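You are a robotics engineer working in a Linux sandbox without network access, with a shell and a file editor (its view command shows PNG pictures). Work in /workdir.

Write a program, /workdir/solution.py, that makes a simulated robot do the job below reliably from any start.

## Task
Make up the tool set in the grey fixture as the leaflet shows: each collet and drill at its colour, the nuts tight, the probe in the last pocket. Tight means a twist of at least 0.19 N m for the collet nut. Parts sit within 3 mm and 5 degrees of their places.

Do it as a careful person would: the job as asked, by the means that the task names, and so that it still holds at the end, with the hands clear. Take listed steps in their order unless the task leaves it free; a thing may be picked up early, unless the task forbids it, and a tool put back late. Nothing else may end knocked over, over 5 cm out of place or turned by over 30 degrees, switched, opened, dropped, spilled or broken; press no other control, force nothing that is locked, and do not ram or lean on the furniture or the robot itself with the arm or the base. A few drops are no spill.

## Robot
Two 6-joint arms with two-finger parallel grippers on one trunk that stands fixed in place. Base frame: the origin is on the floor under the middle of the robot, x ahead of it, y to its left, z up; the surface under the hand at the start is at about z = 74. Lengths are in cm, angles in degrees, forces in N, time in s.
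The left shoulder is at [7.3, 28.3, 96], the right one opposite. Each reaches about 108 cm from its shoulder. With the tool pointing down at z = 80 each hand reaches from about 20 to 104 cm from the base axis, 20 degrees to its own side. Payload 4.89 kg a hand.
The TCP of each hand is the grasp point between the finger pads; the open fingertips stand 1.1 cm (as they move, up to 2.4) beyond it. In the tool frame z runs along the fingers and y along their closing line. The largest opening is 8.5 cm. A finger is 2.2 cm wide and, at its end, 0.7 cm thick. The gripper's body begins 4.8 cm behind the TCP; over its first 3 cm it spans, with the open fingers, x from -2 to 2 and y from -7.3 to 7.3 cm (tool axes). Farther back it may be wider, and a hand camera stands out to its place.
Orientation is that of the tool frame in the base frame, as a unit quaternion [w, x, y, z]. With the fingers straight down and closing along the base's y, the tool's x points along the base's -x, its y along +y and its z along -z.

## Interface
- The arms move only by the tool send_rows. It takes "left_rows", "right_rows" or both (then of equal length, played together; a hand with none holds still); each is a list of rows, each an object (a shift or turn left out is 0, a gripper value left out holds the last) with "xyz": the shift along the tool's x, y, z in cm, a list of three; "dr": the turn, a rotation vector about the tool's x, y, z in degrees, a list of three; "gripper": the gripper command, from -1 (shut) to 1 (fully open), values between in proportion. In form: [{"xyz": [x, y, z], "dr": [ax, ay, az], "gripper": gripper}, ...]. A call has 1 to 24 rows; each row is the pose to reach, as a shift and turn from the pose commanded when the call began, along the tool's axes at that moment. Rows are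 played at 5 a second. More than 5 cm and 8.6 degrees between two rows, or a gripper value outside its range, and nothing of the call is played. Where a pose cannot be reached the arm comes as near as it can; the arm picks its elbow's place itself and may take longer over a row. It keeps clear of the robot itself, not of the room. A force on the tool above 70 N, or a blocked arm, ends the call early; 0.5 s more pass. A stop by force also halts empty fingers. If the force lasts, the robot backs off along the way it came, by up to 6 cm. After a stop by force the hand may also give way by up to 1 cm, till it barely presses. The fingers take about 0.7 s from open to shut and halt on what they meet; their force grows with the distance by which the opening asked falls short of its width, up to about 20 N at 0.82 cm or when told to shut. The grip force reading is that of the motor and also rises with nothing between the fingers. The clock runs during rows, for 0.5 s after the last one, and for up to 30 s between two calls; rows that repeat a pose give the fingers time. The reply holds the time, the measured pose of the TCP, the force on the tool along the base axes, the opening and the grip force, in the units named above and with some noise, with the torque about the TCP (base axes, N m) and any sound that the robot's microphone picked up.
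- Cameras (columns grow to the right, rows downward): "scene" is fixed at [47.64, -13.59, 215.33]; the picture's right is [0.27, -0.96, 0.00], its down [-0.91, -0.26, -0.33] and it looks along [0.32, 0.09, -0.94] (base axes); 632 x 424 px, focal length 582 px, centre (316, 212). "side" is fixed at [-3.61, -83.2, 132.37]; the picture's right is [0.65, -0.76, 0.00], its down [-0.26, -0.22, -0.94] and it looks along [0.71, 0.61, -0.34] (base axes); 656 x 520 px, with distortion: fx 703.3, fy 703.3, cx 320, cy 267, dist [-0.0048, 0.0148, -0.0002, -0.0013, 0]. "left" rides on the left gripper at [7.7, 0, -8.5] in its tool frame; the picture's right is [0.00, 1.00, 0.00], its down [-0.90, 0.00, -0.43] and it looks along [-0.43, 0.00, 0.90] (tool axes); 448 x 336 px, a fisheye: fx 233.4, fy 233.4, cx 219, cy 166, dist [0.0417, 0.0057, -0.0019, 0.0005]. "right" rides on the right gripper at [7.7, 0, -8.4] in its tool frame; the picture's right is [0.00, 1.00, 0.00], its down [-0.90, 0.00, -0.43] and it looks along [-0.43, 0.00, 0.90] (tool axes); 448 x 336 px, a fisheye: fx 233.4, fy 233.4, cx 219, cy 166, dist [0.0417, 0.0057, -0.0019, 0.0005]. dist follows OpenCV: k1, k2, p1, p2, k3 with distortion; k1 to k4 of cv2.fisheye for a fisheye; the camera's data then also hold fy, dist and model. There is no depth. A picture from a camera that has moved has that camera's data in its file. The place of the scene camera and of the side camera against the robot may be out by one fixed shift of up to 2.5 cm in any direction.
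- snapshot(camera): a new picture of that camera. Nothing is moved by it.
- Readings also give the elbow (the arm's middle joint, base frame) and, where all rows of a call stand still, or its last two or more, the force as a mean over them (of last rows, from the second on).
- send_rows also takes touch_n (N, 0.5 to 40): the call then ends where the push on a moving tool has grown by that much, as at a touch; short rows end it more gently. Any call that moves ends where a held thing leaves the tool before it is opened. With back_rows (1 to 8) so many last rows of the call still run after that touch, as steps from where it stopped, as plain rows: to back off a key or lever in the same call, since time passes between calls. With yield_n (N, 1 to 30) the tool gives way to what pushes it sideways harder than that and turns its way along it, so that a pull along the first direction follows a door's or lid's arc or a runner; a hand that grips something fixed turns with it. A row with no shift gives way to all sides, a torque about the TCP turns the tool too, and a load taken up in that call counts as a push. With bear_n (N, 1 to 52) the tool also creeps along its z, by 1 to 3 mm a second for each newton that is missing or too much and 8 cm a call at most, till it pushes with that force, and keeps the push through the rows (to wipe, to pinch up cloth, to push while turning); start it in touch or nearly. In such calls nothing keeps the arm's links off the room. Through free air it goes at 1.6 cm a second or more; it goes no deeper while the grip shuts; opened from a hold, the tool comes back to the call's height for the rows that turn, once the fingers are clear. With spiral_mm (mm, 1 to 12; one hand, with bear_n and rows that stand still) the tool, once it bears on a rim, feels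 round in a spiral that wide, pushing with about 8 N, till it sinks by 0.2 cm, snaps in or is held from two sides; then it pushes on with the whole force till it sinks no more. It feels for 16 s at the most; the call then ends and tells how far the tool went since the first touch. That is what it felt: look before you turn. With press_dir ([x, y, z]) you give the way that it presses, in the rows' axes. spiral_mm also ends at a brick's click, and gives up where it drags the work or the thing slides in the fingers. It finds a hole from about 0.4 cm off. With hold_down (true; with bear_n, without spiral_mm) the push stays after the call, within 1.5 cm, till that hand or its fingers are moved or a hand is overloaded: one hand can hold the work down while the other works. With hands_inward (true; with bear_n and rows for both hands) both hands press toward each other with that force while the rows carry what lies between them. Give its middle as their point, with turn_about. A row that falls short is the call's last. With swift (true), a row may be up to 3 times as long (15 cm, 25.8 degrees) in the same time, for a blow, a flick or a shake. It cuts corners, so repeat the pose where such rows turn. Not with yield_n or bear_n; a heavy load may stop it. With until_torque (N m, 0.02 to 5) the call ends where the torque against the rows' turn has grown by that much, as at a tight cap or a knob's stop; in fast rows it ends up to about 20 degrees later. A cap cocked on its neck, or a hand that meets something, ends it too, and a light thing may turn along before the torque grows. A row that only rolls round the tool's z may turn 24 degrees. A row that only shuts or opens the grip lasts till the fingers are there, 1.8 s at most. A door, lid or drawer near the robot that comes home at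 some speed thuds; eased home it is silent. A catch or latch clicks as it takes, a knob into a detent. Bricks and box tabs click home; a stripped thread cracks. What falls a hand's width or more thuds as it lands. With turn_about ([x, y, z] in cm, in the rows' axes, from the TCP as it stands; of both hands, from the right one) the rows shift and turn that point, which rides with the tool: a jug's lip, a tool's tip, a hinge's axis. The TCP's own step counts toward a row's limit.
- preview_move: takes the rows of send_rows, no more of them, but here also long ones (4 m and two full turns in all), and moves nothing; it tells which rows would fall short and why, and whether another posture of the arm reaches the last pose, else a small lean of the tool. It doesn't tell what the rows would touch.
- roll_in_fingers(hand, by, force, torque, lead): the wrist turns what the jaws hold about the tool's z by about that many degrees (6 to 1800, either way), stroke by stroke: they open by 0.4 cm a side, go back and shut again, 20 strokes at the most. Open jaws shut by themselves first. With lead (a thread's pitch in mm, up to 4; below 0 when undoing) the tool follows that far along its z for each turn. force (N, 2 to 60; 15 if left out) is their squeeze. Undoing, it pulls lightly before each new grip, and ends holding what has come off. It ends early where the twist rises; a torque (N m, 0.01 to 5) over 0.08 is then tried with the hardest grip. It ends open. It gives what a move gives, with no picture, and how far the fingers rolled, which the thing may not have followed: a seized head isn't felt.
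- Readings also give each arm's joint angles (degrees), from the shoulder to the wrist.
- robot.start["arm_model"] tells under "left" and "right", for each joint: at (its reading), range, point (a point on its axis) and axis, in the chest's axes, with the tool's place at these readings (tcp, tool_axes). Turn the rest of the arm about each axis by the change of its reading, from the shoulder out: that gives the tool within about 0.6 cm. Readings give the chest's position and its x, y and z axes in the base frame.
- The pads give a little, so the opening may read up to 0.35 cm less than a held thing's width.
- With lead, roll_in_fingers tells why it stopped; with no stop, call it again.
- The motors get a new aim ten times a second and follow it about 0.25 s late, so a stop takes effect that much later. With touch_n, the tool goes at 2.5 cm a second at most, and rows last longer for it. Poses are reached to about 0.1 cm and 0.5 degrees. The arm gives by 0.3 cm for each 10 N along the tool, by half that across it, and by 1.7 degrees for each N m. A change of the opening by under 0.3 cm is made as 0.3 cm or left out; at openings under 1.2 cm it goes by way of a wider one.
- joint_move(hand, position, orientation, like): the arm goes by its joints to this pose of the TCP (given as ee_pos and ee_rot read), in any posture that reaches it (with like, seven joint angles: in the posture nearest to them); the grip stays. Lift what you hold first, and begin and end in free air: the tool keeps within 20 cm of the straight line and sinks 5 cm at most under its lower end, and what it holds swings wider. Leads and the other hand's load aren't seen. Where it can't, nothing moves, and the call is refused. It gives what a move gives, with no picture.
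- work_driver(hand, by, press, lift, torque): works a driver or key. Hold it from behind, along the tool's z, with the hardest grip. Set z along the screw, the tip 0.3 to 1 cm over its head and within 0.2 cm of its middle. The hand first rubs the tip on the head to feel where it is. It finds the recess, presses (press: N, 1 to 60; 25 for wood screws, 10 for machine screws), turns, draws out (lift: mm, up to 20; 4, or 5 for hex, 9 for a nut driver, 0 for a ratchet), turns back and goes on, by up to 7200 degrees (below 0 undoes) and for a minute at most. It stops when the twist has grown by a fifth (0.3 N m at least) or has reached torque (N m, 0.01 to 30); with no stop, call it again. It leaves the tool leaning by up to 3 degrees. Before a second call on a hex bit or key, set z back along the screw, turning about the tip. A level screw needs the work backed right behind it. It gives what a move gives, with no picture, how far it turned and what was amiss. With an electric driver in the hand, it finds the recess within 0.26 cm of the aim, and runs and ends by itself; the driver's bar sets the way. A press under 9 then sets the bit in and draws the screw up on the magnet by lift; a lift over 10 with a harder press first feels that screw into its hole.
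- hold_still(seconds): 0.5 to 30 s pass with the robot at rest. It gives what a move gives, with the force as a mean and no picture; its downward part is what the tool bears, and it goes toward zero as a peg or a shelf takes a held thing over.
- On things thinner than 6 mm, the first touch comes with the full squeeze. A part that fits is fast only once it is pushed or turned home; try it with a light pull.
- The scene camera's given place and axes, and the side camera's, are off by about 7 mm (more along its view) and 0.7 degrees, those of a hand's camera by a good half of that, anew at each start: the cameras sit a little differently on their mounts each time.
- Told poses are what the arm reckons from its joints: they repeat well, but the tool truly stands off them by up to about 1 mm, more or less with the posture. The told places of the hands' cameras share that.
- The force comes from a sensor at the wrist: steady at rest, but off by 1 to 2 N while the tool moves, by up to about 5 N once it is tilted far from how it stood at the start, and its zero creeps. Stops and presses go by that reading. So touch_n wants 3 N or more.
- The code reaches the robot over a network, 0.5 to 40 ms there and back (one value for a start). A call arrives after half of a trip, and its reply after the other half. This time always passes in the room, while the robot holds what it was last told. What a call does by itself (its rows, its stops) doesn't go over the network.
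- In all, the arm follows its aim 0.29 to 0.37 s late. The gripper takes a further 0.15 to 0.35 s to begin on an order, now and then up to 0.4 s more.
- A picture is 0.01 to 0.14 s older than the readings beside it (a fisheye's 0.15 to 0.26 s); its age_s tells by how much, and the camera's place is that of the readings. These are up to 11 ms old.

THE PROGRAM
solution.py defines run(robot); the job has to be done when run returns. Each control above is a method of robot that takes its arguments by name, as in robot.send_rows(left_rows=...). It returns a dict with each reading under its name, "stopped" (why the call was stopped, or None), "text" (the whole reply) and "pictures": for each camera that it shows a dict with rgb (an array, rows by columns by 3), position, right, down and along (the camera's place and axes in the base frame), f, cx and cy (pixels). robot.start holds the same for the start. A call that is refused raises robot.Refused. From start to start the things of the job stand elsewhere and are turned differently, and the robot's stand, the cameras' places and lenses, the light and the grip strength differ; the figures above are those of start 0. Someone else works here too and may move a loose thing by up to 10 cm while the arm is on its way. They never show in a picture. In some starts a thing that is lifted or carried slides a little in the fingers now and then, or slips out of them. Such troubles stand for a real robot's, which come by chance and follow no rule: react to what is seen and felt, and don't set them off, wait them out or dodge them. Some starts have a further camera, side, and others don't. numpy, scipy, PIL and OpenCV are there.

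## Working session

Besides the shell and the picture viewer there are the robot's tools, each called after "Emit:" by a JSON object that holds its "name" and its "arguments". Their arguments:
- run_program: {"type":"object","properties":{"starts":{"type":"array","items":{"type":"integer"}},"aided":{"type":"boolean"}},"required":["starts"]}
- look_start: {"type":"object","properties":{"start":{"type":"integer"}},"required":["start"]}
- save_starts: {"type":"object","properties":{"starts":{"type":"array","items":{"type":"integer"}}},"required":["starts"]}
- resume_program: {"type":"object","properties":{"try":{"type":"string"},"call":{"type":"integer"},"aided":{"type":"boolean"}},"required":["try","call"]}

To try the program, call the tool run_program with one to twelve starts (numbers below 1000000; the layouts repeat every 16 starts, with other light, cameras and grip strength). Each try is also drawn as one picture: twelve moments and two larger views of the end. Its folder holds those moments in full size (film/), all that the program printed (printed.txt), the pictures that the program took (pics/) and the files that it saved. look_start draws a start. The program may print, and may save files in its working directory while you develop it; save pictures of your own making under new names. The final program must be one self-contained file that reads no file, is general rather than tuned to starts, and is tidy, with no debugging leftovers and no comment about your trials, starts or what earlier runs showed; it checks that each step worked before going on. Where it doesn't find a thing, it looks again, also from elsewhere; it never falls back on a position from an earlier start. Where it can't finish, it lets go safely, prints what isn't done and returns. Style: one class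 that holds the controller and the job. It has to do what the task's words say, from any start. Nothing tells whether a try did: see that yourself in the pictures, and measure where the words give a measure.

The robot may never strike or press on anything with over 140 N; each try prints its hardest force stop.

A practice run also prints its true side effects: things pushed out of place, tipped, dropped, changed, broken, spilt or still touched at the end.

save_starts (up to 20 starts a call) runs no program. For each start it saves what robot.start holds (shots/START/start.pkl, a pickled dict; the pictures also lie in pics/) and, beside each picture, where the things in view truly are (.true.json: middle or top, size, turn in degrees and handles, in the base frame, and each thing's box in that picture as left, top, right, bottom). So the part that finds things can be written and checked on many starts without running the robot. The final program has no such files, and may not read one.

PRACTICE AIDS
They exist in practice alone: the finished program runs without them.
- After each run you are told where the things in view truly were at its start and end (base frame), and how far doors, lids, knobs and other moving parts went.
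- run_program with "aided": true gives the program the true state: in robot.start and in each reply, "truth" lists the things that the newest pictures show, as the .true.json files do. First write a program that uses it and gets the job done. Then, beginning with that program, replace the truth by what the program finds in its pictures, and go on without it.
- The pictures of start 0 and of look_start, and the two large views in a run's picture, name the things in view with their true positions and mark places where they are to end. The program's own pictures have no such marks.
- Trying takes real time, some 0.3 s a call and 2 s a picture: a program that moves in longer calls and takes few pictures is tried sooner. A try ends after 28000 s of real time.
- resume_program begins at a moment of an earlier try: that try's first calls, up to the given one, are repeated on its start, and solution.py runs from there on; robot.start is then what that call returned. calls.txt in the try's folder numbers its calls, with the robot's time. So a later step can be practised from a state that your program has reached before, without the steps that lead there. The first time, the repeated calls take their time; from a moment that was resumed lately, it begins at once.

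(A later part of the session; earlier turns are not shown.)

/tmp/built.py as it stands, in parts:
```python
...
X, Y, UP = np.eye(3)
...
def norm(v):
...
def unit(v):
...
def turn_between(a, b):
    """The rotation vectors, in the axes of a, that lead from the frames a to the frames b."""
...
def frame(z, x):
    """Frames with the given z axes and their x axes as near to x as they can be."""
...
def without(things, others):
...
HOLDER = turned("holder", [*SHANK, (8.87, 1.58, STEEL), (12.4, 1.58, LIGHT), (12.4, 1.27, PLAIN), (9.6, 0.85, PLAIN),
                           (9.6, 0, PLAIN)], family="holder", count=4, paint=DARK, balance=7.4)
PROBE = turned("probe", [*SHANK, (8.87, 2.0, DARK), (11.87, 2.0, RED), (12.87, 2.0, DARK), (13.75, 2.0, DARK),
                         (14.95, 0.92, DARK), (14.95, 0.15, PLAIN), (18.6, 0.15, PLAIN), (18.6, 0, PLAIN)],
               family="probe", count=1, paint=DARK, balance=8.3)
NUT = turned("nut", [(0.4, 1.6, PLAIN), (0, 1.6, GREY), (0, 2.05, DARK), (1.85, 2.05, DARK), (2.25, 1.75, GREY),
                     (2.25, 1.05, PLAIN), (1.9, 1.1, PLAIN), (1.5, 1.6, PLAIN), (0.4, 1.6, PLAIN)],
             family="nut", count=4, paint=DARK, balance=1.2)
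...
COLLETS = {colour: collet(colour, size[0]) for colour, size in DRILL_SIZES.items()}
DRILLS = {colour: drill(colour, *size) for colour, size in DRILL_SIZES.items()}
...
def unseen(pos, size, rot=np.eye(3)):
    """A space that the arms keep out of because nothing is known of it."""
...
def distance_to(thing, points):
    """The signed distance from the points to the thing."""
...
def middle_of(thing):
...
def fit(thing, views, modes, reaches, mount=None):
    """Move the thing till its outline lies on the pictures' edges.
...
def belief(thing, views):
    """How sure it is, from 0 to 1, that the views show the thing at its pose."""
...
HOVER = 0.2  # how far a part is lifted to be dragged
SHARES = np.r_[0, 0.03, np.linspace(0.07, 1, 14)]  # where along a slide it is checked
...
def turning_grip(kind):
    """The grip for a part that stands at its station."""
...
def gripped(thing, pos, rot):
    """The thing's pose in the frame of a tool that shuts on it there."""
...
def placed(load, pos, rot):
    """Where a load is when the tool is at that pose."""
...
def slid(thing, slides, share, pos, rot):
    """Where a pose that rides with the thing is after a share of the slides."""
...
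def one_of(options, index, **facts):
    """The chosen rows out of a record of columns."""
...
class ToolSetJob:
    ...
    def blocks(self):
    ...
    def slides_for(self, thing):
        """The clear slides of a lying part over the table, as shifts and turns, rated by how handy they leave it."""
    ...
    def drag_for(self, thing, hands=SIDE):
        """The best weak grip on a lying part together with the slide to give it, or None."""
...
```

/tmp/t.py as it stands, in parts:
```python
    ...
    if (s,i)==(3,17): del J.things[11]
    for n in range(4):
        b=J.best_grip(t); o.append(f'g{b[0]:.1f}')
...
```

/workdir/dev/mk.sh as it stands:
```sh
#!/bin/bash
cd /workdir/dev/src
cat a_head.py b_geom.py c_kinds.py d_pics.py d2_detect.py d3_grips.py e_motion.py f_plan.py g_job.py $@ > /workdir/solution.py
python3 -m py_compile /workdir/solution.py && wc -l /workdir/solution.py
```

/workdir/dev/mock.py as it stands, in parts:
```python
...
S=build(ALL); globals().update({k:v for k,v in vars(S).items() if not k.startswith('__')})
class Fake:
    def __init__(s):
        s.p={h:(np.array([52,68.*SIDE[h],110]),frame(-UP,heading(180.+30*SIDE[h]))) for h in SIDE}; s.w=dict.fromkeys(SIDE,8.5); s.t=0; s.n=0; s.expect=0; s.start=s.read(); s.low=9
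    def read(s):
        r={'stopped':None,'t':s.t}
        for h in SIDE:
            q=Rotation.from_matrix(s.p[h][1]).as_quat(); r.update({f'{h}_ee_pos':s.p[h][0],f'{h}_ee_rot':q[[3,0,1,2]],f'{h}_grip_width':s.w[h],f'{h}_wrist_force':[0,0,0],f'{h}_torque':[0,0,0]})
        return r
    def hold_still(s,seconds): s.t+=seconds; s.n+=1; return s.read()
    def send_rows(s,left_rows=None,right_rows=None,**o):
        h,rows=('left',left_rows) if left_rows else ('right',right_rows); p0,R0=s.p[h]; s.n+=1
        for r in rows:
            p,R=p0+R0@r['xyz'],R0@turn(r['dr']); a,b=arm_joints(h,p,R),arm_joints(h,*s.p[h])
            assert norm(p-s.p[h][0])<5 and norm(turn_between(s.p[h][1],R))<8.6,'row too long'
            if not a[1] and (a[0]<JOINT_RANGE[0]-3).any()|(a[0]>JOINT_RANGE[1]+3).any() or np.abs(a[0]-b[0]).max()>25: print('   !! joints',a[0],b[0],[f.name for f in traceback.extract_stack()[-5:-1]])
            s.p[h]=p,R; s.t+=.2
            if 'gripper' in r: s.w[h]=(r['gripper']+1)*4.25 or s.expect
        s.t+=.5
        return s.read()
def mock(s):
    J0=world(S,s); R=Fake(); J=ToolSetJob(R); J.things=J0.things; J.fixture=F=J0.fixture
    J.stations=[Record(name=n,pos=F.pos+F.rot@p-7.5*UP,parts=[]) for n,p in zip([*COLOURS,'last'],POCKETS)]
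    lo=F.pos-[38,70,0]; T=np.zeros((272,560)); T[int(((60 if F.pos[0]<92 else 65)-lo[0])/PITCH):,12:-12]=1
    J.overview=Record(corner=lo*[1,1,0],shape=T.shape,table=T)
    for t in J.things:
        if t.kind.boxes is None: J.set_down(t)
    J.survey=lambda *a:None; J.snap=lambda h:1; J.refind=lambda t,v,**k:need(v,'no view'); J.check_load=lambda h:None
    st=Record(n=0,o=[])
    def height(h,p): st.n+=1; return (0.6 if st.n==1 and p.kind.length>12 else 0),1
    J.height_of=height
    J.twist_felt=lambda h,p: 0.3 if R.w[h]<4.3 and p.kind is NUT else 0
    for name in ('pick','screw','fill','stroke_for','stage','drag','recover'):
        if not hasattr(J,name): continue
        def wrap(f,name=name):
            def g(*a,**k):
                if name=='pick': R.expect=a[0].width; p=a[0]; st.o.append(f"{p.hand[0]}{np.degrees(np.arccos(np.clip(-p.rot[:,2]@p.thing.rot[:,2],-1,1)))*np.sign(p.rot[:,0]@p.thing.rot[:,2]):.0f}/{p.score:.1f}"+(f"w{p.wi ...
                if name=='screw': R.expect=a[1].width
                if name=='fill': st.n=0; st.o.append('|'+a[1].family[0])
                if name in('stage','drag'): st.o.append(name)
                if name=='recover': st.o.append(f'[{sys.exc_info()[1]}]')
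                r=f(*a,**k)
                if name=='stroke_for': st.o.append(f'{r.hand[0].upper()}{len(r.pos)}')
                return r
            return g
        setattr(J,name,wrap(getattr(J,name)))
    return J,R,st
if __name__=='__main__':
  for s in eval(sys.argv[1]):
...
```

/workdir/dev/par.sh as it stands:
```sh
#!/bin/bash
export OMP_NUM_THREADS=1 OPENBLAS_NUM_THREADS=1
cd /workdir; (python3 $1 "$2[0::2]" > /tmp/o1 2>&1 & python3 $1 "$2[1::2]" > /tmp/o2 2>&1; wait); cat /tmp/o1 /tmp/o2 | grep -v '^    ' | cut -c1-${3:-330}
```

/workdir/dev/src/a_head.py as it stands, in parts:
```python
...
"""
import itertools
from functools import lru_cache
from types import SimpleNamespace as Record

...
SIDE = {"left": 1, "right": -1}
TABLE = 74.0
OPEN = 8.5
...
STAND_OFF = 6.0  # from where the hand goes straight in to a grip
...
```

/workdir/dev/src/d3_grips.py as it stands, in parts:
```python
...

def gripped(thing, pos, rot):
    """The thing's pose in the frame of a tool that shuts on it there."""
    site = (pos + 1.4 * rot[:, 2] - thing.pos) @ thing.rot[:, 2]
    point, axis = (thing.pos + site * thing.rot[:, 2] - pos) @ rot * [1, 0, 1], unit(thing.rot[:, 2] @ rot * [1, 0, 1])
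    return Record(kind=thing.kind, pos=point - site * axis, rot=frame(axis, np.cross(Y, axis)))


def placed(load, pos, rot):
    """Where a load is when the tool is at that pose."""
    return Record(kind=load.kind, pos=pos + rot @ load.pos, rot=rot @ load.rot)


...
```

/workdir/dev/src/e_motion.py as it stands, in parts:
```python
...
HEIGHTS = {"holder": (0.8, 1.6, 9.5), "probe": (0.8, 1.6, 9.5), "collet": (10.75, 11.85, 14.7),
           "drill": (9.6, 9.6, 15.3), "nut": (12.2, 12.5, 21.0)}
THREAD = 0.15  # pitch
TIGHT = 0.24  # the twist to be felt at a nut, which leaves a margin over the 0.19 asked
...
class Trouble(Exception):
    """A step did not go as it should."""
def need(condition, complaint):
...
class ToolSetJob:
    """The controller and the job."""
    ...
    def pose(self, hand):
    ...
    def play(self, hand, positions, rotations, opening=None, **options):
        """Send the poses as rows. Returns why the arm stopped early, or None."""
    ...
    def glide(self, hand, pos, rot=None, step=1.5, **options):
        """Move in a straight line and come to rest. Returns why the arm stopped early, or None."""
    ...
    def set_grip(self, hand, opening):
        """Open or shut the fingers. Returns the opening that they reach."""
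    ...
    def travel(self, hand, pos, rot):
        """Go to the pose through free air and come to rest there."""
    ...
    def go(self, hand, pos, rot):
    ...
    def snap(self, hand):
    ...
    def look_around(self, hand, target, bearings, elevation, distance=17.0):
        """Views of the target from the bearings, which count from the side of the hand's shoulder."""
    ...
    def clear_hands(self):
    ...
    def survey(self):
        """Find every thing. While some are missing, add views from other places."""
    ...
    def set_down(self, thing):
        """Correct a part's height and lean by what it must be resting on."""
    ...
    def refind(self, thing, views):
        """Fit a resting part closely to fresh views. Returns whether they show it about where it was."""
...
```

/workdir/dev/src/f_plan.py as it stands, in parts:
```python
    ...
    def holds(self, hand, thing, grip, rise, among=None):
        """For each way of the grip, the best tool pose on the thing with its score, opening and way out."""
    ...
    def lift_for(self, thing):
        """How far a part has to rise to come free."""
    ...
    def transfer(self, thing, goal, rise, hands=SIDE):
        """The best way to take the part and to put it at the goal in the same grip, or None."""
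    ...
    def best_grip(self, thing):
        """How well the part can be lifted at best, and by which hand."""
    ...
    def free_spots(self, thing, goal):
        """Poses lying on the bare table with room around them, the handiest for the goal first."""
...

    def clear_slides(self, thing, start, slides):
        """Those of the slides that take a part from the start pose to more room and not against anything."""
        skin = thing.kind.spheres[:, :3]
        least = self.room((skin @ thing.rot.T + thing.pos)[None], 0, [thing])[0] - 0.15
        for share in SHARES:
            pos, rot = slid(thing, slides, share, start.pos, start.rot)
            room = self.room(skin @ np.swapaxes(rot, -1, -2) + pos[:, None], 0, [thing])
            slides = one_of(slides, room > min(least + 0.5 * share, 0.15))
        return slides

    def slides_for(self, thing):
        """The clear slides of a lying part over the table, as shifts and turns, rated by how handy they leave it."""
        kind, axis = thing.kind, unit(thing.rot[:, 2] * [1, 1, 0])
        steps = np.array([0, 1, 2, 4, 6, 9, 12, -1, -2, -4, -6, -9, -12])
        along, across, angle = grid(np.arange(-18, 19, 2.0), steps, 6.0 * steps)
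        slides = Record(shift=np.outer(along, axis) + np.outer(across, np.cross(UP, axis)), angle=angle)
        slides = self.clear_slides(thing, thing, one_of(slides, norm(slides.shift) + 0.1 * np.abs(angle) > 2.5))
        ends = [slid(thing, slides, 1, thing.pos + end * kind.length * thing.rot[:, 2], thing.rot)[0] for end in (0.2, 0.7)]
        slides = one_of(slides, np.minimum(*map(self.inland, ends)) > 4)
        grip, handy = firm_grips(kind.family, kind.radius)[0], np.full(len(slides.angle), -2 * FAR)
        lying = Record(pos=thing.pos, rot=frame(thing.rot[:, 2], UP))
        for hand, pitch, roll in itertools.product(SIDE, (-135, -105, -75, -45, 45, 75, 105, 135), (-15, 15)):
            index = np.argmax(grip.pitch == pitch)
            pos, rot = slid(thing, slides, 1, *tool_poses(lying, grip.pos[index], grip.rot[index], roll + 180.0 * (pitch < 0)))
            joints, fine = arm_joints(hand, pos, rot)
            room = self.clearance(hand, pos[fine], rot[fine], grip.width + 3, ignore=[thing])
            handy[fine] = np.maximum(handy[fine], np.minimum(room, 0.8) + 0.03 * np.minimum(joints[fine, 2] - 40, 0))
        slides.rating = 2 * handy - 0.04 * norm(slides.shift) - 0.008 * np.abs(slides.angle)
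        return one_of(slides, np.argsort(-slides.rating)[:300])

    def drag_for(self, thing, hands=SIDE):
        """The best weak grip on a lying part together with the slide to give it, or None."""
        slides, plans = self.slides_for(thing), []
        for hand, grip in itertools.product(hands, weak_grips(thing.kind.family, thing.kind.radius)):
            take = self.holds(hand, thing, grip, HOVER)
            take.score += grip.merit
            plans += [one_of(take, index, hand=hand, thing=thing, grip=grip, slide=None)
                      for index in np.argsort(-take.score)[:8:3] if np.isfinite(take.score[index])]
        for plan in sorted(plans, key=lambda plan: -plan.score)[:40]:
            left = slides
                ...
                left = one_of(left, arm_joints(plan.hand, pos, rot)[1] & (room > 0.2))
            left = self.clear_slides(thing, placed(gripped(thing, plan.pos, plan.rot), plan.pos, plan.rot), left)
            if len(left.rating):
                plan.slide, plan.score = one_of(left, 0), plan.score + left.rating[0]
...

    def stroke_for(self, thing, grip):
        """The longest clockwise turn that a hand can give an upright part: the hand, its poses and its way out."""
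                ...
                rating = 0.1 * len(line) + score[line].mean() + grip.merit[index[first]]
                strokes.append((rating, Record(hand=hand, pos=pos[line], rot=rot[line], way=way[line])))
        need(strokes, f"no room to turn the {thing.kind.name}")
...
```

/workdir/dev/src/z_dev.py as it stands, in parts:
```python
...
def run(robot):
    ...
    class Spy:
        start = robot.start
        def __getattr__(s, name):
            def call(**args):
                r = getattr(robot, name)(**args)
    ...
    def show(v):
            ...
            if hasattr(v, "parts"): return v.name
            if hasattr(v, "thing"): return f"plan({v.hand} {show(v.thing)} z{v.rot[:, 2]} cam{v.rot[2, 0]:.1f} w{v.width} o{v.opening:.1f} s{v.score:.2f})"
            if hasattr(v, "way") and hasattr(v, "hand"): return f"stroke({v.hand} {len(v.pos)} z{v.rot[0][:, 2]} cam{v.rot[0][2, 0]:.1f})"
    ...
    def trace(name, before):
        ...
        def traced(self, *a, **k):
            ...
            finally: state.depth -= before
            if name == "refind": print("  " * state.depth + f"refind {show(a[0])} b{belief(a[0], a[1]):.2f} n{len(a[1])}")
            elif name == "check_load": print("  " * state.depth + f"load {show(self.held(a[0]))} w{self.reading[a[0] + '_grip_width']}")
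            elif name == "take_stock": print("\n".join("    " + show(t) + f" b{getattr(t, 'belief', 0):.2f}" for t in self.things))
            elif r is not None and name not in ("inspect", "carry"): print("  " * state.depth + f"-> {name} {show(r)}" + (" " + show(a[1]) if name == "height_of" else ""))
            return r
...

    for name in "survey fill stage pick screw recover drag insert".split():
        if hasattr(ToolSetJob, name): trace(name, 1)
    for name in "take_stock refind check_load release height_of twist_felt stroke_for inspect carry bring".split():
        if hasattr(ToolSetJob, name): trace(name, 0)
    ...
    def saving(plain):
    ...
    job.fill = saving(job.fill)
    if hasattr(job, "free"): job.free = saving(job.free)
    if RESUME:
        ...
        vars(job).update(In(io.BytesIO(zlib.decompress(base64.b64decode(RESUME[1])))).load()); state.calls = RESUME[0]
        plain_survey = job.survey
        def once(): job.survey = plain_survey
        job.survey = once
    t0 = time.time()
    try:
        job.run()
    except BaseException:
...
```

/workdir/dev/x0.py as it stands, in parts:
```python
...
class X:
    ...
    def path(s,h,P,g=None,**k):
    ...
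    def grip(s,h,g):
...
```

```bash
cd /workdir; cat > /tmp/t2.py <<'E'
import sys; sys.path.insert(0,'/workdir/dev')
from mock import *
for s,i,rm in eval(sys.argv[1]):
    J,R,st=mock(s); t=J.things[i]; J.things=without(J.things,[J.things[k] for k in rm])
    sk=t.kind.spheres[:,:3]@t.rot.T+t.pos
    print(s,t.kind.name,[(o.kind.name,round(float(distance_to(o,sk).min()),2)) for o in without(J.things,[t]) if distance_to(o,sk).min()<1.5],'low',sk[:,2].min().round(2))
    sl=J.slides_for(t); print('  slides',len(sl.angle),np.c_[sl.shift[:,:2],sl.angle,sl.rating][:3].ravel())
    cs=J.clear_slides; o=[]
    def c(th,st,l):
        r=cs(th,st,l); o.append(f'{len(l.angle)}>{len(r.angle)}({np.degrees(np.arccos(min(1,st.rot[:,2]@th.rot[:,2]))):.0f})'); return r
    J.clear_slides=c; J.drag_for(t); print('  ',*o)
E
dev/par.sh /tmp/t2.py "[(3,11,[]),(3,17,[11]),(7,17,[]),(3,6,[]),(1,16,[])]" 400
```

```text
3 holder [('drill block', 1.27), ('rack', 0.98), ('probe', 0.2)] low 74.0
  slides 0 []
   3186>0(0) 0>0(0) 0>0(24) 0>0(24) 0>0(0) 0>0(0) 0>0(12) 0>0(12) 0>0(24) 0>0(0) 0>0(0) 0>0(0) 0>0(0) 0>0(0) 0>0(12) 0>0(12) 0>0(24) 0>0(12) 0>0(12) 0>0(24) 0>0(24) 0>0(12) 0>0(12) 0>0(12) 0>0(12) 0>0(24) 0>0(12) 0>0(12) 0>0(24) 0>0(24) 0>0(24) 0>0(24) 0>0(12) 0>0(12)
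7 probe [('fixture', -0.22), ('drill block', 0.15), ('holder', 0.25)] low 74.0
  slides 25 [14.29  5.27 24.    0.45 16.18  3.17 24.    0.43 14.29  5.27 36.    0.38]
   3186>25(0) 0>0(0) 0>0(0) 0>0(12) 0>0(12) 0>0(12) 0>0(12) 0>0(0) 0>0(12) 0>0(12) 0>0(24) 0>0(24) 0>0(12) 0>0(24) 0>0(24)
1 holder [('rack', 0.01)] low 74.0
  slides 98 [  7.61  -2.65 -24.     0.31   6.29   0.7   72.     0.08   8.03  -0.7   54.     0.02]
   3186>98(0) 8>0(24) 2>0(24) 2>0(24) 6>0(24) 6>0(24) 1>0(24) 1>0(24)
3 probe [('drill block', 1.26), ('rack', 0.3)] low 74.0
  slides 100 [-10.06   1.66 -12.     1.06 -10.06   1.66 -24.     1.   -10.03   0.66 -12.     0.98]
   3186>153(0) 23>0(12) 22>0(12) 25>0(24) 26>0(24) 29>0(24) 28>0(24)
3 holder [('fixture', 0.14)] low 74.0
  slides 300 [  2.42  -6.79 -12.    -0.82   2.44 -16.79 -12.    -1.14   2.01  -4.   -12.    -1.65]
   3186>428(0) 25>0(24)
```

```bash
cd /workdir; python3 - <<'E'
p='dev/src/f_plan.py'; s=open(p).read()
a=s.index("    def clear_slides"); b=s.index("    def slides_for")
s=s[:a]+'''    def clear_slides(self, thing, start, slides, ignore):
        """Those of the slides that take a part from the start pose to more room and not against anything."""
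        skin = thing.kind.spheres[:, :3]
        least = self.room(skin @ thing.rot.T + thing.pos + np.outer([0, HOVER], UP)[:, None], 0, [thing]).min() - 0.15
        for share in SHARES:
            pos, rot = slid(thing, slides, share, start.pos, start.rot)
            room = self.room(skin @ np.swapaxes(rot, -1, -2) + pos[:, None], 0, ignore)
            slides = one_of(slides, room > min(least + 0.05 * share * norm(slides.shift).max(initial=0), 0.15))
        return slides

'''.replace("min(least + 0.05 * share * norm(slides.shift).max(initial=0), 0.15)","np.minimum(least + 0.05 * share * norm(slides.shift), 0.15)")+s[b:]
s=s.replace("one_of(slides, norm(slides.shift) + 0.1 * np.abs(angle) > 2.5))","one_of(slides, norm(slides.shift) + 0.1 * np.abs(angle) > 1.5), [thing])")
s=s.replace('''            left = self.clear_slides(thing, placed(gripped(thing, plan.pos, plan.rot), plan.pos, plan.rot), left)
''','''            straightened = placed(gripped(thing, plan.pos, plan.rot), plan.pos, plan.rot)
            left = self.clear_slides(thing, straightened, left, [thing, *self.blocks()])
''')
s=s.replace('''        slides.rating = 2 * handy - 0.04''','''        pos, rot = slid(thing, slides, 1, thing.pos, thing.rot)
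        axis = pos[:, None] + np.linspace(0, kind.length, 7)[:, None] * rot[:, None, :, 2]
        room = np.min([distance_to(other, axis) for other in without(self.things, [thing])], axis=0)
        slides.rating = 2 * handy + 0.5 * np.minimum(room, 5).mean(1) - 0.04''')
open(p,'w').write(s)
E
sed -i 's/^H=.*/H=[(1, 16), (3, 6), (3, 11), (3, 17), (7, 17), (10, 15), (2,16), (4,7)]/' /tmp/t.py; sed -i 's/range(4)/range(5)/' /tmp/t.py;  time dev/par.sh /tmp/t.py "range(8)" 300
```

```text
1 h [96. 28.] 8s g-inf [l at4 sk24 ro5 4,0,12 r-0.8] g1.3
3 h [ 77. -49.] 10s g-inf [r at5 sk-0 ro-30 -4,1,-12 r3.8] g1.4
7 p [ 91. -32.] 33s g-inf [r at2 sk-12 ro-7 2,1,12 r-1.9] g-inf [r at2 sk12 ro13 6,0,12 r-0.5] g-inf [r at13 sk24 ro5 4,-1,-12 r1.9] g1.3
2 h [91. 17.] 11s g-inf [l at2 sk-0 ro23 4,-0,0 r0.0] g0.9
3 h [103. -19.] 6s g-inf NONE
3 p [ 84. -54.] 7s g-inf NONE
10 h [89. 21.] 21s g-inf [l at-0 sk-0 ro-0 -6,-0,-12 r-0.5] g0.2 [l at-0 sk-0 ro-0 -2,-1,-12 r1.9] g1.2
4 h [101.  21.] 11s g-inf [l at11 sk-0 ro22 0,4,12 r2.5] g1.1
real	1m2.573s
user	1m42.884s
sys	0m3.249s
```

```bash
cd /workdir; cat > /tmp/t2.py <<'E'
import sys; sys.path.insert(0,'/workdir/dev')
from mock import *
for s,i,rm in eval(sys.argv[1]):
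    J,R,st=mock(s); t=J.things[i]; J.things=without(J.things,[J.things[k] for k in rm])
    cs=J.clear_slides; o=[]
    def c(th,st,l,ig):
        r=cs(th,st,l,ig); o.append(f'{len(l.angle)}>{len(r.angle)}({np.degrees(np.arccos(min(1,st.rot[:,2]@th.rot[:,2]))):.0f})')
        if len(l.angle) and len(o)>1: o.append(f'low{(th.kind.spheres[:,:3]@st.rot.T+st.pos)[:,2].min():.1f}')
        return r
    J.clear_slides=c; J.drag_for(t); print(s,t.kind.name,*o)
E
dev/par.sh /tmp/t2.py "[(3,17,[11]),(3,6,[])]" 400
```

```text
3 probe 3204>162(0) 30>0(12) low72.2 28>0(12) low72.2 33>0(24) low70.1 33>0(24) low70.1 39>0(24) low69.9 38>0(24) low69.9
3 holder 3204>441(0) 23>0(24) low73.7
```

```bash
cd /workdir; python3 - <<'E'
p='dev/src/d3_grips.py'; s=open(p).read()
a=s.index("def gripped"); b=s.index("def placed")
s=s[:a]+'''def gripped(thing, pos, rot):
    """The thing's pose in the frame of a tool that shuts on it there. It gives way to the pads on the level."""
    site = (pos + 1.4 * rot[:, 2] - thing.pos) @ thing.rot[:, 2]
    level = (rot[:, 1] * [1, 1, 0]) @ rot
    point, axis = (thing.pos + site * thing.rot[:, 2] - pos) @ rot, thing.rot[:, 2] @ rot
    point, axis = point - point[1] / level[1] * level, unit(axis - axis[1] / level[1] * level)
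    return Record(kind=thing.kind, pos=point - site * axis, rot=frame(axis, np.cross(Y, axis)))


'''+s[b:]
open(p,'w').write(s)
E
sed -i 's/^H=.*/H=[(1, 16), (3, 6), (3, 17), (7, 17)]/' /tmp/t.py;  time dev/par.sh /tmp/t.py "range(4)" 300
```

```text
1 h [96. 28.] 9s g-inf [l at4 sk24 ro5 4,0,12 r-0.8] g1.3
3 p [ 84. -54.] 32s g-inf [r at13 sk12 ro-59 -0,1,-6 r-1.2] g-inf [r at13 sk-24 ro34 4,-1,12 r0.5] g-inf [r at13 sk24 ro2 -14,-1,6 r3.4] g1.4
3 h [103. -19.] 5s g-inf [r at12 sk-24 ro7 2,-17,-12 r0.6] g1.3
7 p [ 91. -32.] 41s g-inf [r at2 sk-12 ro-7 2,1,12 r-1.9] g-inf [r at2 sk24 ro11 4,-0,12 r-1.1] g-inf [r at3 sk-24 ro-16 10,5,12 r1.0] g-0.1 [r at2 sk-0 ro23 -2,-4,36 r3.1] g1.2
real	0m46.846s
user	1m24.312s
sys	0m3.317s
```

```bash
cd /workdir; cat > dev/src/g_job.py <<'E'

    # ----------------------------------------------------------------------------- handling

    def close_views(self, hand, thing):
        self.set_grip(hand, OPEN)
        side_on = thing.kind.family == "drill" and thing.rot[2, 2] > 0.7
        target = thing.pos + thing.rot[:, 2] * (thing.kind.length / 2 if thing.kind.length < 11 else 7.9)
        return self.look_around(hand, target, (-45, 45), 40 if side_on else 62)

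    def inspect(self, hand, thing):
        """Measure a part with the hand that is to work on it. Returns the views."""
        views = self.close_views(hand, thing)
        need(self.refind(thing, views), f"the {thing.kind.name} isn't where it was")
        return views

    def reach_in(self, hand, pos, way, name):
        """Go straight from the stand-off to a grip."""
        self.way_out = hand, way, self.opening[hand]
        need(not self.glide(hand, pos, step=0.5, touch_n=6), f"the fingers met something at the {name}")

    def back_out(self):
        """Open the hand that reached in, and draw it back."""
        (hand, way, opening), self.way_out = self.way_out, None
        self.set_grip(hand, opening)
        self.glide(hand, self.aim[hand][0] + STAND_OFF * way)

    def pick(self, plan, views):
        """Grip a part as planned, after a last look to see that it is still there."""
        hand, thing, before = plan.hand, plan.thing, Record(**vars(plan.thing))
        for doubted in (False, True):
            self.set_grip(hand, plan.opening)
            need(self.travel(hand, plan.pos + STAND_OFF * plan.way, plan.rot), f"no way to the {thing.kind.name}")
            view = self.snap(hand)
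            if doubted or self.refind(Record(**vars(thing)), [view]):
                break
            views = self.inspect(hand, thing)
        self.refind(thing, [*views, view])
        need(norm(middle_of(thing) - middle_of(before)) < 0.6, f"the {thing.kind.name} has moved")
        change = thing.rot @ before.rot.T
        pos, rot = thing.pos + change @ (plan.pos - before.pos), change @ plan.rot
        self.glide(hand, pos + (STAND_OFF - 1) * plan.way, rot)
        self.reach_in(hand, pos, plan.way, thing.kind.name)
        width = self.set_grip(hand, 0)
        need(max(plan.grip.width - 0.7, 0.15) < width < plan.grip.span + 0.3, f"the fingers missed the {thing.kind.name}")
        self.load[hand] = Record(**vars(gripped(thing, *self.pose(hand))), width=width, thing=thing)
        self.things = without(self.things, [thing])

    def lift(self, plan, views):
        rise = self.lift_for(plan.thing)
        self.pick(plan, views)
        need(not self.glide(plan.hand, self.aim[plan.hand][0] + rise * UP), f"the {plan.thing.kind.name} is stuck")
        self.way_out = None

    def held(self, hand):
        """The part in the hand, where it is now."""
        return placed(self.load[hand], *self.pose(hand))

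    def holding(self, hand):
        return self.load[hand] is not None and self.reading[f"{hand}_grip_width"] > 0.5 * self.load[hand].width

    def check_load(self, hand):
        """See and feel whether the part is still in the hand. Returns whether it has slid or turned there."""
        load = self.load[hand]
        need(self.holding(hand), f"the {load.kind.name} slipped out")
        view, (pos, rot) = self.snap(hand), self.pose(hand)
        options = [self.held(hand), self.held(hand)]
        fit(options[1], [view], [[*0.4 * rot[:, 0], 0, 0, 0], [*0.4 * rot[:, 2], 0, 0, 0], [0, 0, 0, *5 * rot[:, 1]]],
            (0.8, 0.6, 0.4, 0.3, 0.2, 0.12))
        shifted = belief(options[1], [view]) > belief(options[0], [view]) + 0.15
        if shifted:
            load.pos, load.rot = (options[1].pos - pos) @ rot, rot.T @ options[1].rot
        return shifted

    def giving(self, hand, goal, rise):
        """The best tool pose for putting the held part at the goal, or None."""
        load = self.load[hand]
        give = one_of(self.holds(hand, goal, Record(pos=load.pos[None], rot=load.rot[None], span=load.width), rise), 0)
        return give if np.isfinite(give.score) else None

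    def carry(self, hand, goal, rise):
        """Bring the held part over the goal. Returns the plan for putting it there."""
        for _ in range(3):
            give = self.giving(hand, goal, rise)
            need(give, f"the {goal.kind.name} can't be put down as it is held")
            need(self.travel(hand, give.pos + rise * UP, give.rot), f"no way with the {goal.kind.name}")
            if not self.check_load(hand):
                break
        return give

    def release(self, hand, way, opening):
        """Let go and draw back. Returns the part where it was let go."""
        thing, now = self.load[hand].thing, self.held(hand)
        thing.pos, thing.rot = now.pos, now.rot
        self.things.append(thing)
        self.load[hand], self.way_out = None, (hand, way, opening)
        self.back_out()
        return thing

    def lay_down(self, hand, spot):
        give = self.carry(hand, spot, 3.0)
        self.glide(hand, give.pos - 0.3 * UP, step=0.4, touch_n=3)
        self.set_down(self.release(hand, give.way, give.opening))

    def stage(self, hand, thing, goal, rise):
        """Lay a part down on a free spot from where it can go to the goal."""
        views = self.inspect(hand, thing)
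        for spot in self.free_spots(thing, goal):
            plan = self.transfer(thing, spot, 3.0, [hand])
            if plan and self.transfer(spot, goal, rise):
                self.lift(plan, views)
                self.lay_down(hand, spot)
                return
        raise Trouble(f"no spot to lay the {thing.kind.name} down")

    def drag(self, hand, thing):
        """Slide a lying part out of a tight spot."""
        views = self.inspect(hand, thing)
        plan = self.drag_for(thing, [hand])
        need(plan, f"no grip on the {thing.kind.name}")
        self.pick(plan, views)
        shares = np.r_[np.linspace(0, 1, int(max(norm(plan.slide.shift) / 0.5, abs(plan.slide.angle) / 3)) + 2), 1]
        pos, rot = slid(thing, plan.slide, shares, *self.aim[hand])
        self.play(hand, pos, rot, touch_n=15)
        self.glide(hand, self.aim[hand][0] - 1.5 * UP, step=0.3, touch_n=3)
        self.set_down(self.release(hand, self.aim[hand][1] @ plan.rot.T @ plan.way, plan.opening))
        self.inspect(hand, thing)

    def make_handy(self, things, goal, rise):
        """Move one of the parts to where it is easier to take."""
        grips_on = [(*self.best_grip(thing), thing) for thing in things]
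        score, hand, thing = max(grips_on, key=lambda option: option[0])
        if score < EASY:
            plans = [plan for thing in things if abs(thing.rot[2, 2]) < 0.5 and (plan := self.drag_for(thing))]
            if plans:
                plan = max(plans, key=lambda plan: plan.score)
                return self.drag(plan.hand, plan.thing)
        need(np.isfinite(score), f"no grip on the {thing.kind.name}")
        return self.stage(hand, thing, Record(**{**vars(goal), "kind": thing.kind}), rise)

    # -------------------------------------------------------------------------------- steps

    @staticmethod
    def goal_at(station, kind):
        """Where a part is let go at its station, and by how much it is lowered to there."""
        _, loose, high = HEIGHTS[kind.family]
        return Record(kind=kind, pos=station.pos + loose * UP, rot=np.eye(3)), high - loose

    def clear_out(self):
        """While the fixture is empty, get the long parts out of the tight spots around it."""
        filled = unseen(self.fixture.pos, (4.6, 37, 20), self.fixture.rot)
        for _ in range(20):
            self.things.append(filled)
            cramped = [thing for thing in self.loose(HOLDER) + self.loose(PROBE) if self.best_grip(thing)[0] < EASY]
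            self.things.pop()
            if not cramped:
                return
            station = min(self.stations, key=lambda station: norm(station.pos - cramped[0].pos))
            self.make_handy(cramped, *self.goal_at(station, HOLDER))

    def centre(self, hand, station):
        """Measure where the station's axis is for this hand, by its collet."""
        collet = station.parts[1]
        self.inspect(hand, collet)
        for thing in [station, *station.parts]:
            thing.pos = np.r_[collet.pos[:2], thing.pos[2]]

    def fetch(self, station, kind):
        """Lift a part of the kind in a grip that suits the station. Returns the hand."""
        for _ in range(8):
            need(self.loose(kind), f"no {kind.name} is to be seen")
            plans = [plan for thing in self.loose(kind) if (plan := self.transfer(thing, *self.goal_at(station, kind)))]
            if not plans:
                self.make_handy(self.loose(kind), *self.goal_at(station, kind))
                continue
            plan = max(plans, key=lambda plan: plan.score)
            if kind.family in ("drill", "nut"):
                self.centre(plan.hand, station)
            views = self.inspect(plan.hand, plan.thing)
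            plan = self.transfer(plan.thing, *self.goal_at(station, kind), [plan.hand])
            if plan:
                self.lift(plan, views)
                return plan.hand
        raise Trouble(f"no way to fetch the {kind.name}")

    def insert(self, hand, station, kind):
        """Lower the held part into its station and let go of it there."""
        goal, rise = self.goal_at(station, kind)
        for _ in range(2):
            give = self.carry(hand, goal, rise)
            self.glide(hand, give.pos, step=0.4, touch_n=4 if kind.length < 11 else 7)
            need(self.holding(hand), f"the {kind.name} slipped out")
            short = self.pose(hand)[0][2] - give.pos[2]
            if short < 0.8:
                part = self.release(hand, give.way, give.opening)
                part.pos, part.rot = goal.pos + short * UP, np.eye(3)
                station.parts.append(part)
                return
            self.check_load(hand)
            self.glide(hand, give.pos + rise * UP)
        raise Trouble(f"the {kind.name} didn't go in")

    def sighted(self, part, views):
        """Whether the views show a part at its station. If so, its height is set by them."""
        seat = TABLE + HEIGHTS[part.kind.family][0]
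        options = [Record(kind=part.kind, pos=np.r_[part.pos[:2], seat + above], rot=np.eye(3)) for above in (0, 0.7)]
        for option in options * bool(views):
            fit(option, views, [[*0.04 * X, 0, 0, 0], [*0.04 * Y, 0, 0, 0], [*0.5 * UP, 0, 0, 0]], (0.4, 0.3, 0.2, 0.12))
        best = max(options, key=lambda option: belief(option, views))
        if belief(best, views) < 0.38:
            return False
        part.pos = np.r_[part.pos[:2], best.pos[2]]
        return True

    def height_of(self, hand, part):
        """How far a part at its station stands above its place."""
        need(self.sighted(part, [self.snap(hand)]) or self.sighted(part, self.close_views(hand, part)),
             f"the {part.kind.name} isn't to be seen at its place")
        return part.pos[2] - TABLE - HEIGHTS[part.kind.family][0]

    def twist_felt(self, hand, part):
        """The torque on the hand about the part's axis."""
        self.reading = self.robot.hold_still(seconds=0.6)
        lever = (self.pose(hand)[0] - part.pos) / 100
        return self.reading[f"{hand}_torque"][2] + np.cross(lever, self.reading[f"{hand}_wrist_force"])[2]

    def start_turning(self, part):
        """Put the open hand around a part at its station. Returns the stroke that it can give it."""
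        stroke = self.stroke_for(part, turning_grip(part.kind))
        self.set_grip(stroke.hand, stroke.width + 1.2)
        need(self.travel(stroke.hand, stroke.pos[0] + STAND_OFF * stroke.way[0], stroke.rot[0]), f"no way to the {part.kind.name}")
        self.reach_in(stroke.hand, stroke.pos[0], stroke.way[0], part.kind.name)
        return stroke

    def turn_once(self, stroke, pos, limit):
        """Grip and turn through the poses till the torque grows by the limit. Returns whether it did, and the last row."""
        hand = stroke.hand
        need(abs(self.set_grip(hand, 0) - stroke.width) < 0.5, "the fingers missed the part to be turned")
        resisted = self.play(hand, pos, stroke.rot, until_torque=limit)
        last = int(norm(turn_between(stroke.rot, self.pose(hand)[1])).argmin())
        self.way_out = hand, stroke.way[last], stroke.width + 1.2
        return resisted, last

    def seat(self, hand, part):
        """Turn a part, bearing lightly on it, till it has sunk to its place."""
        for _ in range(7):
            above = self.height_of(hand, part)
            if above < 0.28:
                return
            stroke = self.start_turning(part)
            self.turn_once(stroke, stroke.pos - (0.12 if part.kind.length > 11 else above) * UP, 0.2)
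            self.back_out()
            hand = stroke.hand
        raise Trouble(f"the {part.kind.name} doesn't sink to its place")

    def tighten(self, nut):
        """Screw a nut down in strokes till it takes the twist that makes it tight."""
        stroke, gone = self.start_turning(nut), 0.0
        hand, room = stroke.hand, nut.pos[2] - TABLE - HEIGHTS["nut"][0]
        for _ in range(40):
            sunk = np.minimum(THREAD * (gone + 7.5 * np.arange(len(stroke.pos))) / 360, max(room, 0))
            pos = stroke.pos - (0.1 + sunk[:, None]) * UP
            resisted, last = self.turn_once(stroke, pos, 0.15)
            if resisted:
                last = min(last + 4, len(pos) - 1)
                self.play(hand, pos[max(last - 4, 0):last + 1], stroke.rot[max(last - 4, 0):last + 1])
            twist = self.twist_felt(hand, nut)
            self.set_grip(hand, stroke.width + 1.2)
            if twist - self.twist_felt(hand, nut) > TIGHT:
                self.back_out()
                need(self.height_of(hand, nut) < 0.28, "the nut is jammed above its place")
                return
            gone += 7.5 * last
            self.play(hand, stroke.pos[last::-1] - sunk[last] * UP, stroke.rot[last::-1])
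        raise Trouble("the nut doesn't come tight")

    def fill(self, station, kind):
        """One step of the leaflet at one station."""
        hand = "left" if station.pos[1] > 0 else "right"
        if not any(part.kind is kind for part in station.parts):
            hand = self.fetch(station, kind)
            self.insert(hand, station, kind)
        part = station.parts[-1]
        if kind is NUT:
            self.height_of(hand, part)
            self.tighten(part)
        else:
            self.seat(hand, part)
        part.pos = station.pos + HEIGHTS[kind.family][0] * UP

    # ----------------------------------------------------------------------------- recovery

    def let_go(self):
        """Empty the hands, laying down what they still hold."""
        for hand in SIDE:
            if self.holding(hand) and not self.way_out:
                spots = self.free_spots(self.held(hand), self.held(hand))
                for spot in itertools.islice((spot for spot in spots if self.giving(hand, spot, 3.0)), 4):
                    with suppress(Trouble):
                        self.lay_down(hand, spot)
                        break
            if self.holding(hand):
                self.glide(hand, self.aim[hand][0] - 30 * UP, step=0.5, touch_n=4)
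                self.release(hand, -self.aim[hand][1][:, 2], min(self.load[hand].width + 1.2, OPEN))
            self.load[hand] = None
        if self.way_out:
            self.back_out()

    def review(self, station, kind):
        """See whether the part that was being put in is at its station, whatever went wrong."""
        self.things = without(self.things, [part for part in station.parts if part.kind is kind])
        station.parts = [part for part in station.parts if part.kind is not kind]
        part = self.goal_at(station, kind)[0]
        self.things.append(part)
        if self.sighted(part, self.close_views("left" if station.pos[1] > 0 else "right", part)):
            station.parts.append(part)

    def attempt(self, step, *place):
        """Do a step. After a mishap, get clear, look at everything anew and try again."""
        for count in range(ATTEMPTS):
            try:
                if count:
                    self.let_go()
                    if place:
                        self.review(*place)
                if count or self.fixture is None:
                    self.survey()
                step(*place)
                return True
            except (Trouble, self.robot.Refused) as trouble:
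                print(f"Mishap: {trouble}.")
        return False

    def steps(self):
        """The leaflet's steps in their order, as (station, kind of part)."""
        tools = self.stations[:4]
        return [*((station, HOLDER) for station in tools), *((station, COLLETS[station.name]) for station in tools),
                *((station, DRILLS[station.name]) for station in tools), *((station, NUT) for station in tools),
                *((station, PROBE) for station in self.stations[4:])]

    def run(self):
        self.attempt(self.clear_out)
        left = self.steps()
        while left and self.attempt(self.fill, *left[0]):
            left.pop(0)
        self.let_go()
        self.clear_hands()
        for station, kind in left:
            print(f"Not done: the {kind.name} at the {station.name} pocket.")
        if self.fixture is None:
            print("Nothing is done: the fixture wasn't found.")


def run(robot):
    ToolSetJob(robot).run()
E
python3 - <<'E'
p='/workdir/dev/src/a_head.py'; s=open(p).read()
s=s.replace("import itertools\n","import itertools\nfrom contextlib import suppress\n"); open(p,'w').write(s)
p='/workdir/dev/src/e_motion.py'; s=open(p).read()
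s=s.replace("THREAD = 0.15","EASY = 0.6  # the score from which a grip has room to spare\nATTEMPTS = 6\nTHREAD = 0.15"); open(p,'w').write(s)
p='/workdir/dev/src/f_plan.py'; s=open(p).read()
s=s.replace("Record(hand=hand, pos=pos[line]","Record(hand=hand, width=grip.width, pos=pos[line]"); open(p,'w').write(s)
p='/workdir/dev/src/z_dev.py'; s=open(p).read()
s=s.replace("        start = robot.start\n","        start = robot.start\n        Refused = robot.Refused\n")
s=s.replace("w{v.width} o{v.opening:.1f} s{v.score:.2f})\"","w{v.grip.width} o{v.opening:.1f} s{v.score:.2f})\" + (f\" slide{v.slide.shift[:2]}{v.slide.angle}\" if hasattr(v, 'slide') else '')")
s=s.replace('''elif name == "check_load": print("  " * state.depth + f"load {show(self.held(a[0]))} w{self.reading[a[0] + '_grip_width']}")''','''elif name == "check_load": print("  " * state.depth + f"#{state.calls} load {r} {show(self.held(a[0]))} w{self.reading[a[0] + '_grip_width']}")
            elif name == "sighted": print("  " * state.depth + f"#{state.calls} sighted {r} {show(a[0])} b{belief(a[0], a[1]):.2f} n{len(a[1])}")
            elif name == "twist_felt": state.tw = getattr(state, "tw", []) + [r]
            elif name == "tighten": print("  " * state.depth + f"twists {np.array(state.tw[::2]) - state.tw[1::2]}"); state.tw = []''')
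s=s.replace('''f"refind {show(a[0])}''','''f"#{state.calls} refind {show(a[0])}''')
s=s.replace('"survey fill stage pick screw recover drag insert"','"survey fill stage pick let_go review drag insert tighten"')
s=s.replace('"take_stock refind check_load release height_of twist_felt stroke_for inspect carry bring"','"take_stock refind check_load release sighted twist_felt stroke_for inspect carry fetch seat make_handy"')
s=s.replace('''name not in ("inspect", "carry")''','''name not in ("inspect", "carry", "fetch")''')
s=s.replace('''if hasattr(job, "free"): job.free = saving(job.free)''','''job.make_handy = saving(job.make_handy)''')
s=s.replace('''        plain_survey = job.survey
        def once(): job.survey = plain_survey
        job.survey = once
''','''        all_steps = job.steps
        job.steps = lambda: [(s, k) for s, k in all_steps() if not any(p.kind is k for p in s.parts)]
        if any(s.parts for s in job.stations): job.clear_out = lambda: None
''')
s=s.replace('''    t0 = time.time()\n''','''    t0 = time.time()\n    print("START", robot.start.get("t"))\n''')
open(p,'w').write(s)
p='/workdir/dev/mock.py'; s=open(p).read()
s=s.replace("J.refind=lambda t,v,**k:need(v,'no view')","J.refind=lambda t,v:bool(v); J.review=lambda *a:None")
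s=s.replace("return (0.6 if st.n==1 and p.kind.length>12 else 0),1","return (0.6 if st.n==1 and p.kind.length>12 else 0)")
s=s.replace("('pick','screw','fill','stroke_for','stage','drag','recover')","('pick','start_turning','fill','stroke_for','stage','drag')")
s=s.replace("R.expect=a[0].width","R.expect=a[0].grip.width").replace("{p.width}","{p.grip.width}").replace("p.width!=","p.grip.width!=")
s=s.replace("if name=='screw': R.expect=a[1].width","if name=='start_turning': R.expect=turning_grip(a[0].kind).width")
s=s.replace("class Fake:\n","class Fake:\n    Refused=KeyError\n")
s=s.replace("    return J,R,st\n","    S.print=lambda t:st.o.append(f'[{t}]'); S.ATTEMPTS=2\n    return J,R,st\n")
s=s.replace("            s.p[h]=p,R; s.t+=.2\n","            if o.get('touch_n')==3 and s.w[h]==s.expect and s.job.load[h] and (s.job.load[h].kind.spheres[:,:3]@(R@s.job.load[h].rot)[2]+(p+R@s.job.load[h].pos)[2]).min()<73.9: return {**s.read(),'stopped':'touch'}\n            s.p[h]=p,R; s.t+=.2\n")
s=s.replace("J=ToolSetJob(R);","R.job=J=ToolSetJob(R);")
open(p,'w').write(s)
E
dev/mk.sh z_dev.py; (nohup dev/par.sh dev/mock.py "range(16)" 900 > /tmp/mock.txt 2>&1 &) ; sleep 100; cat /tmp/o1 /tmp/o2
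```

```text
1679 /workdir/solution.py
```

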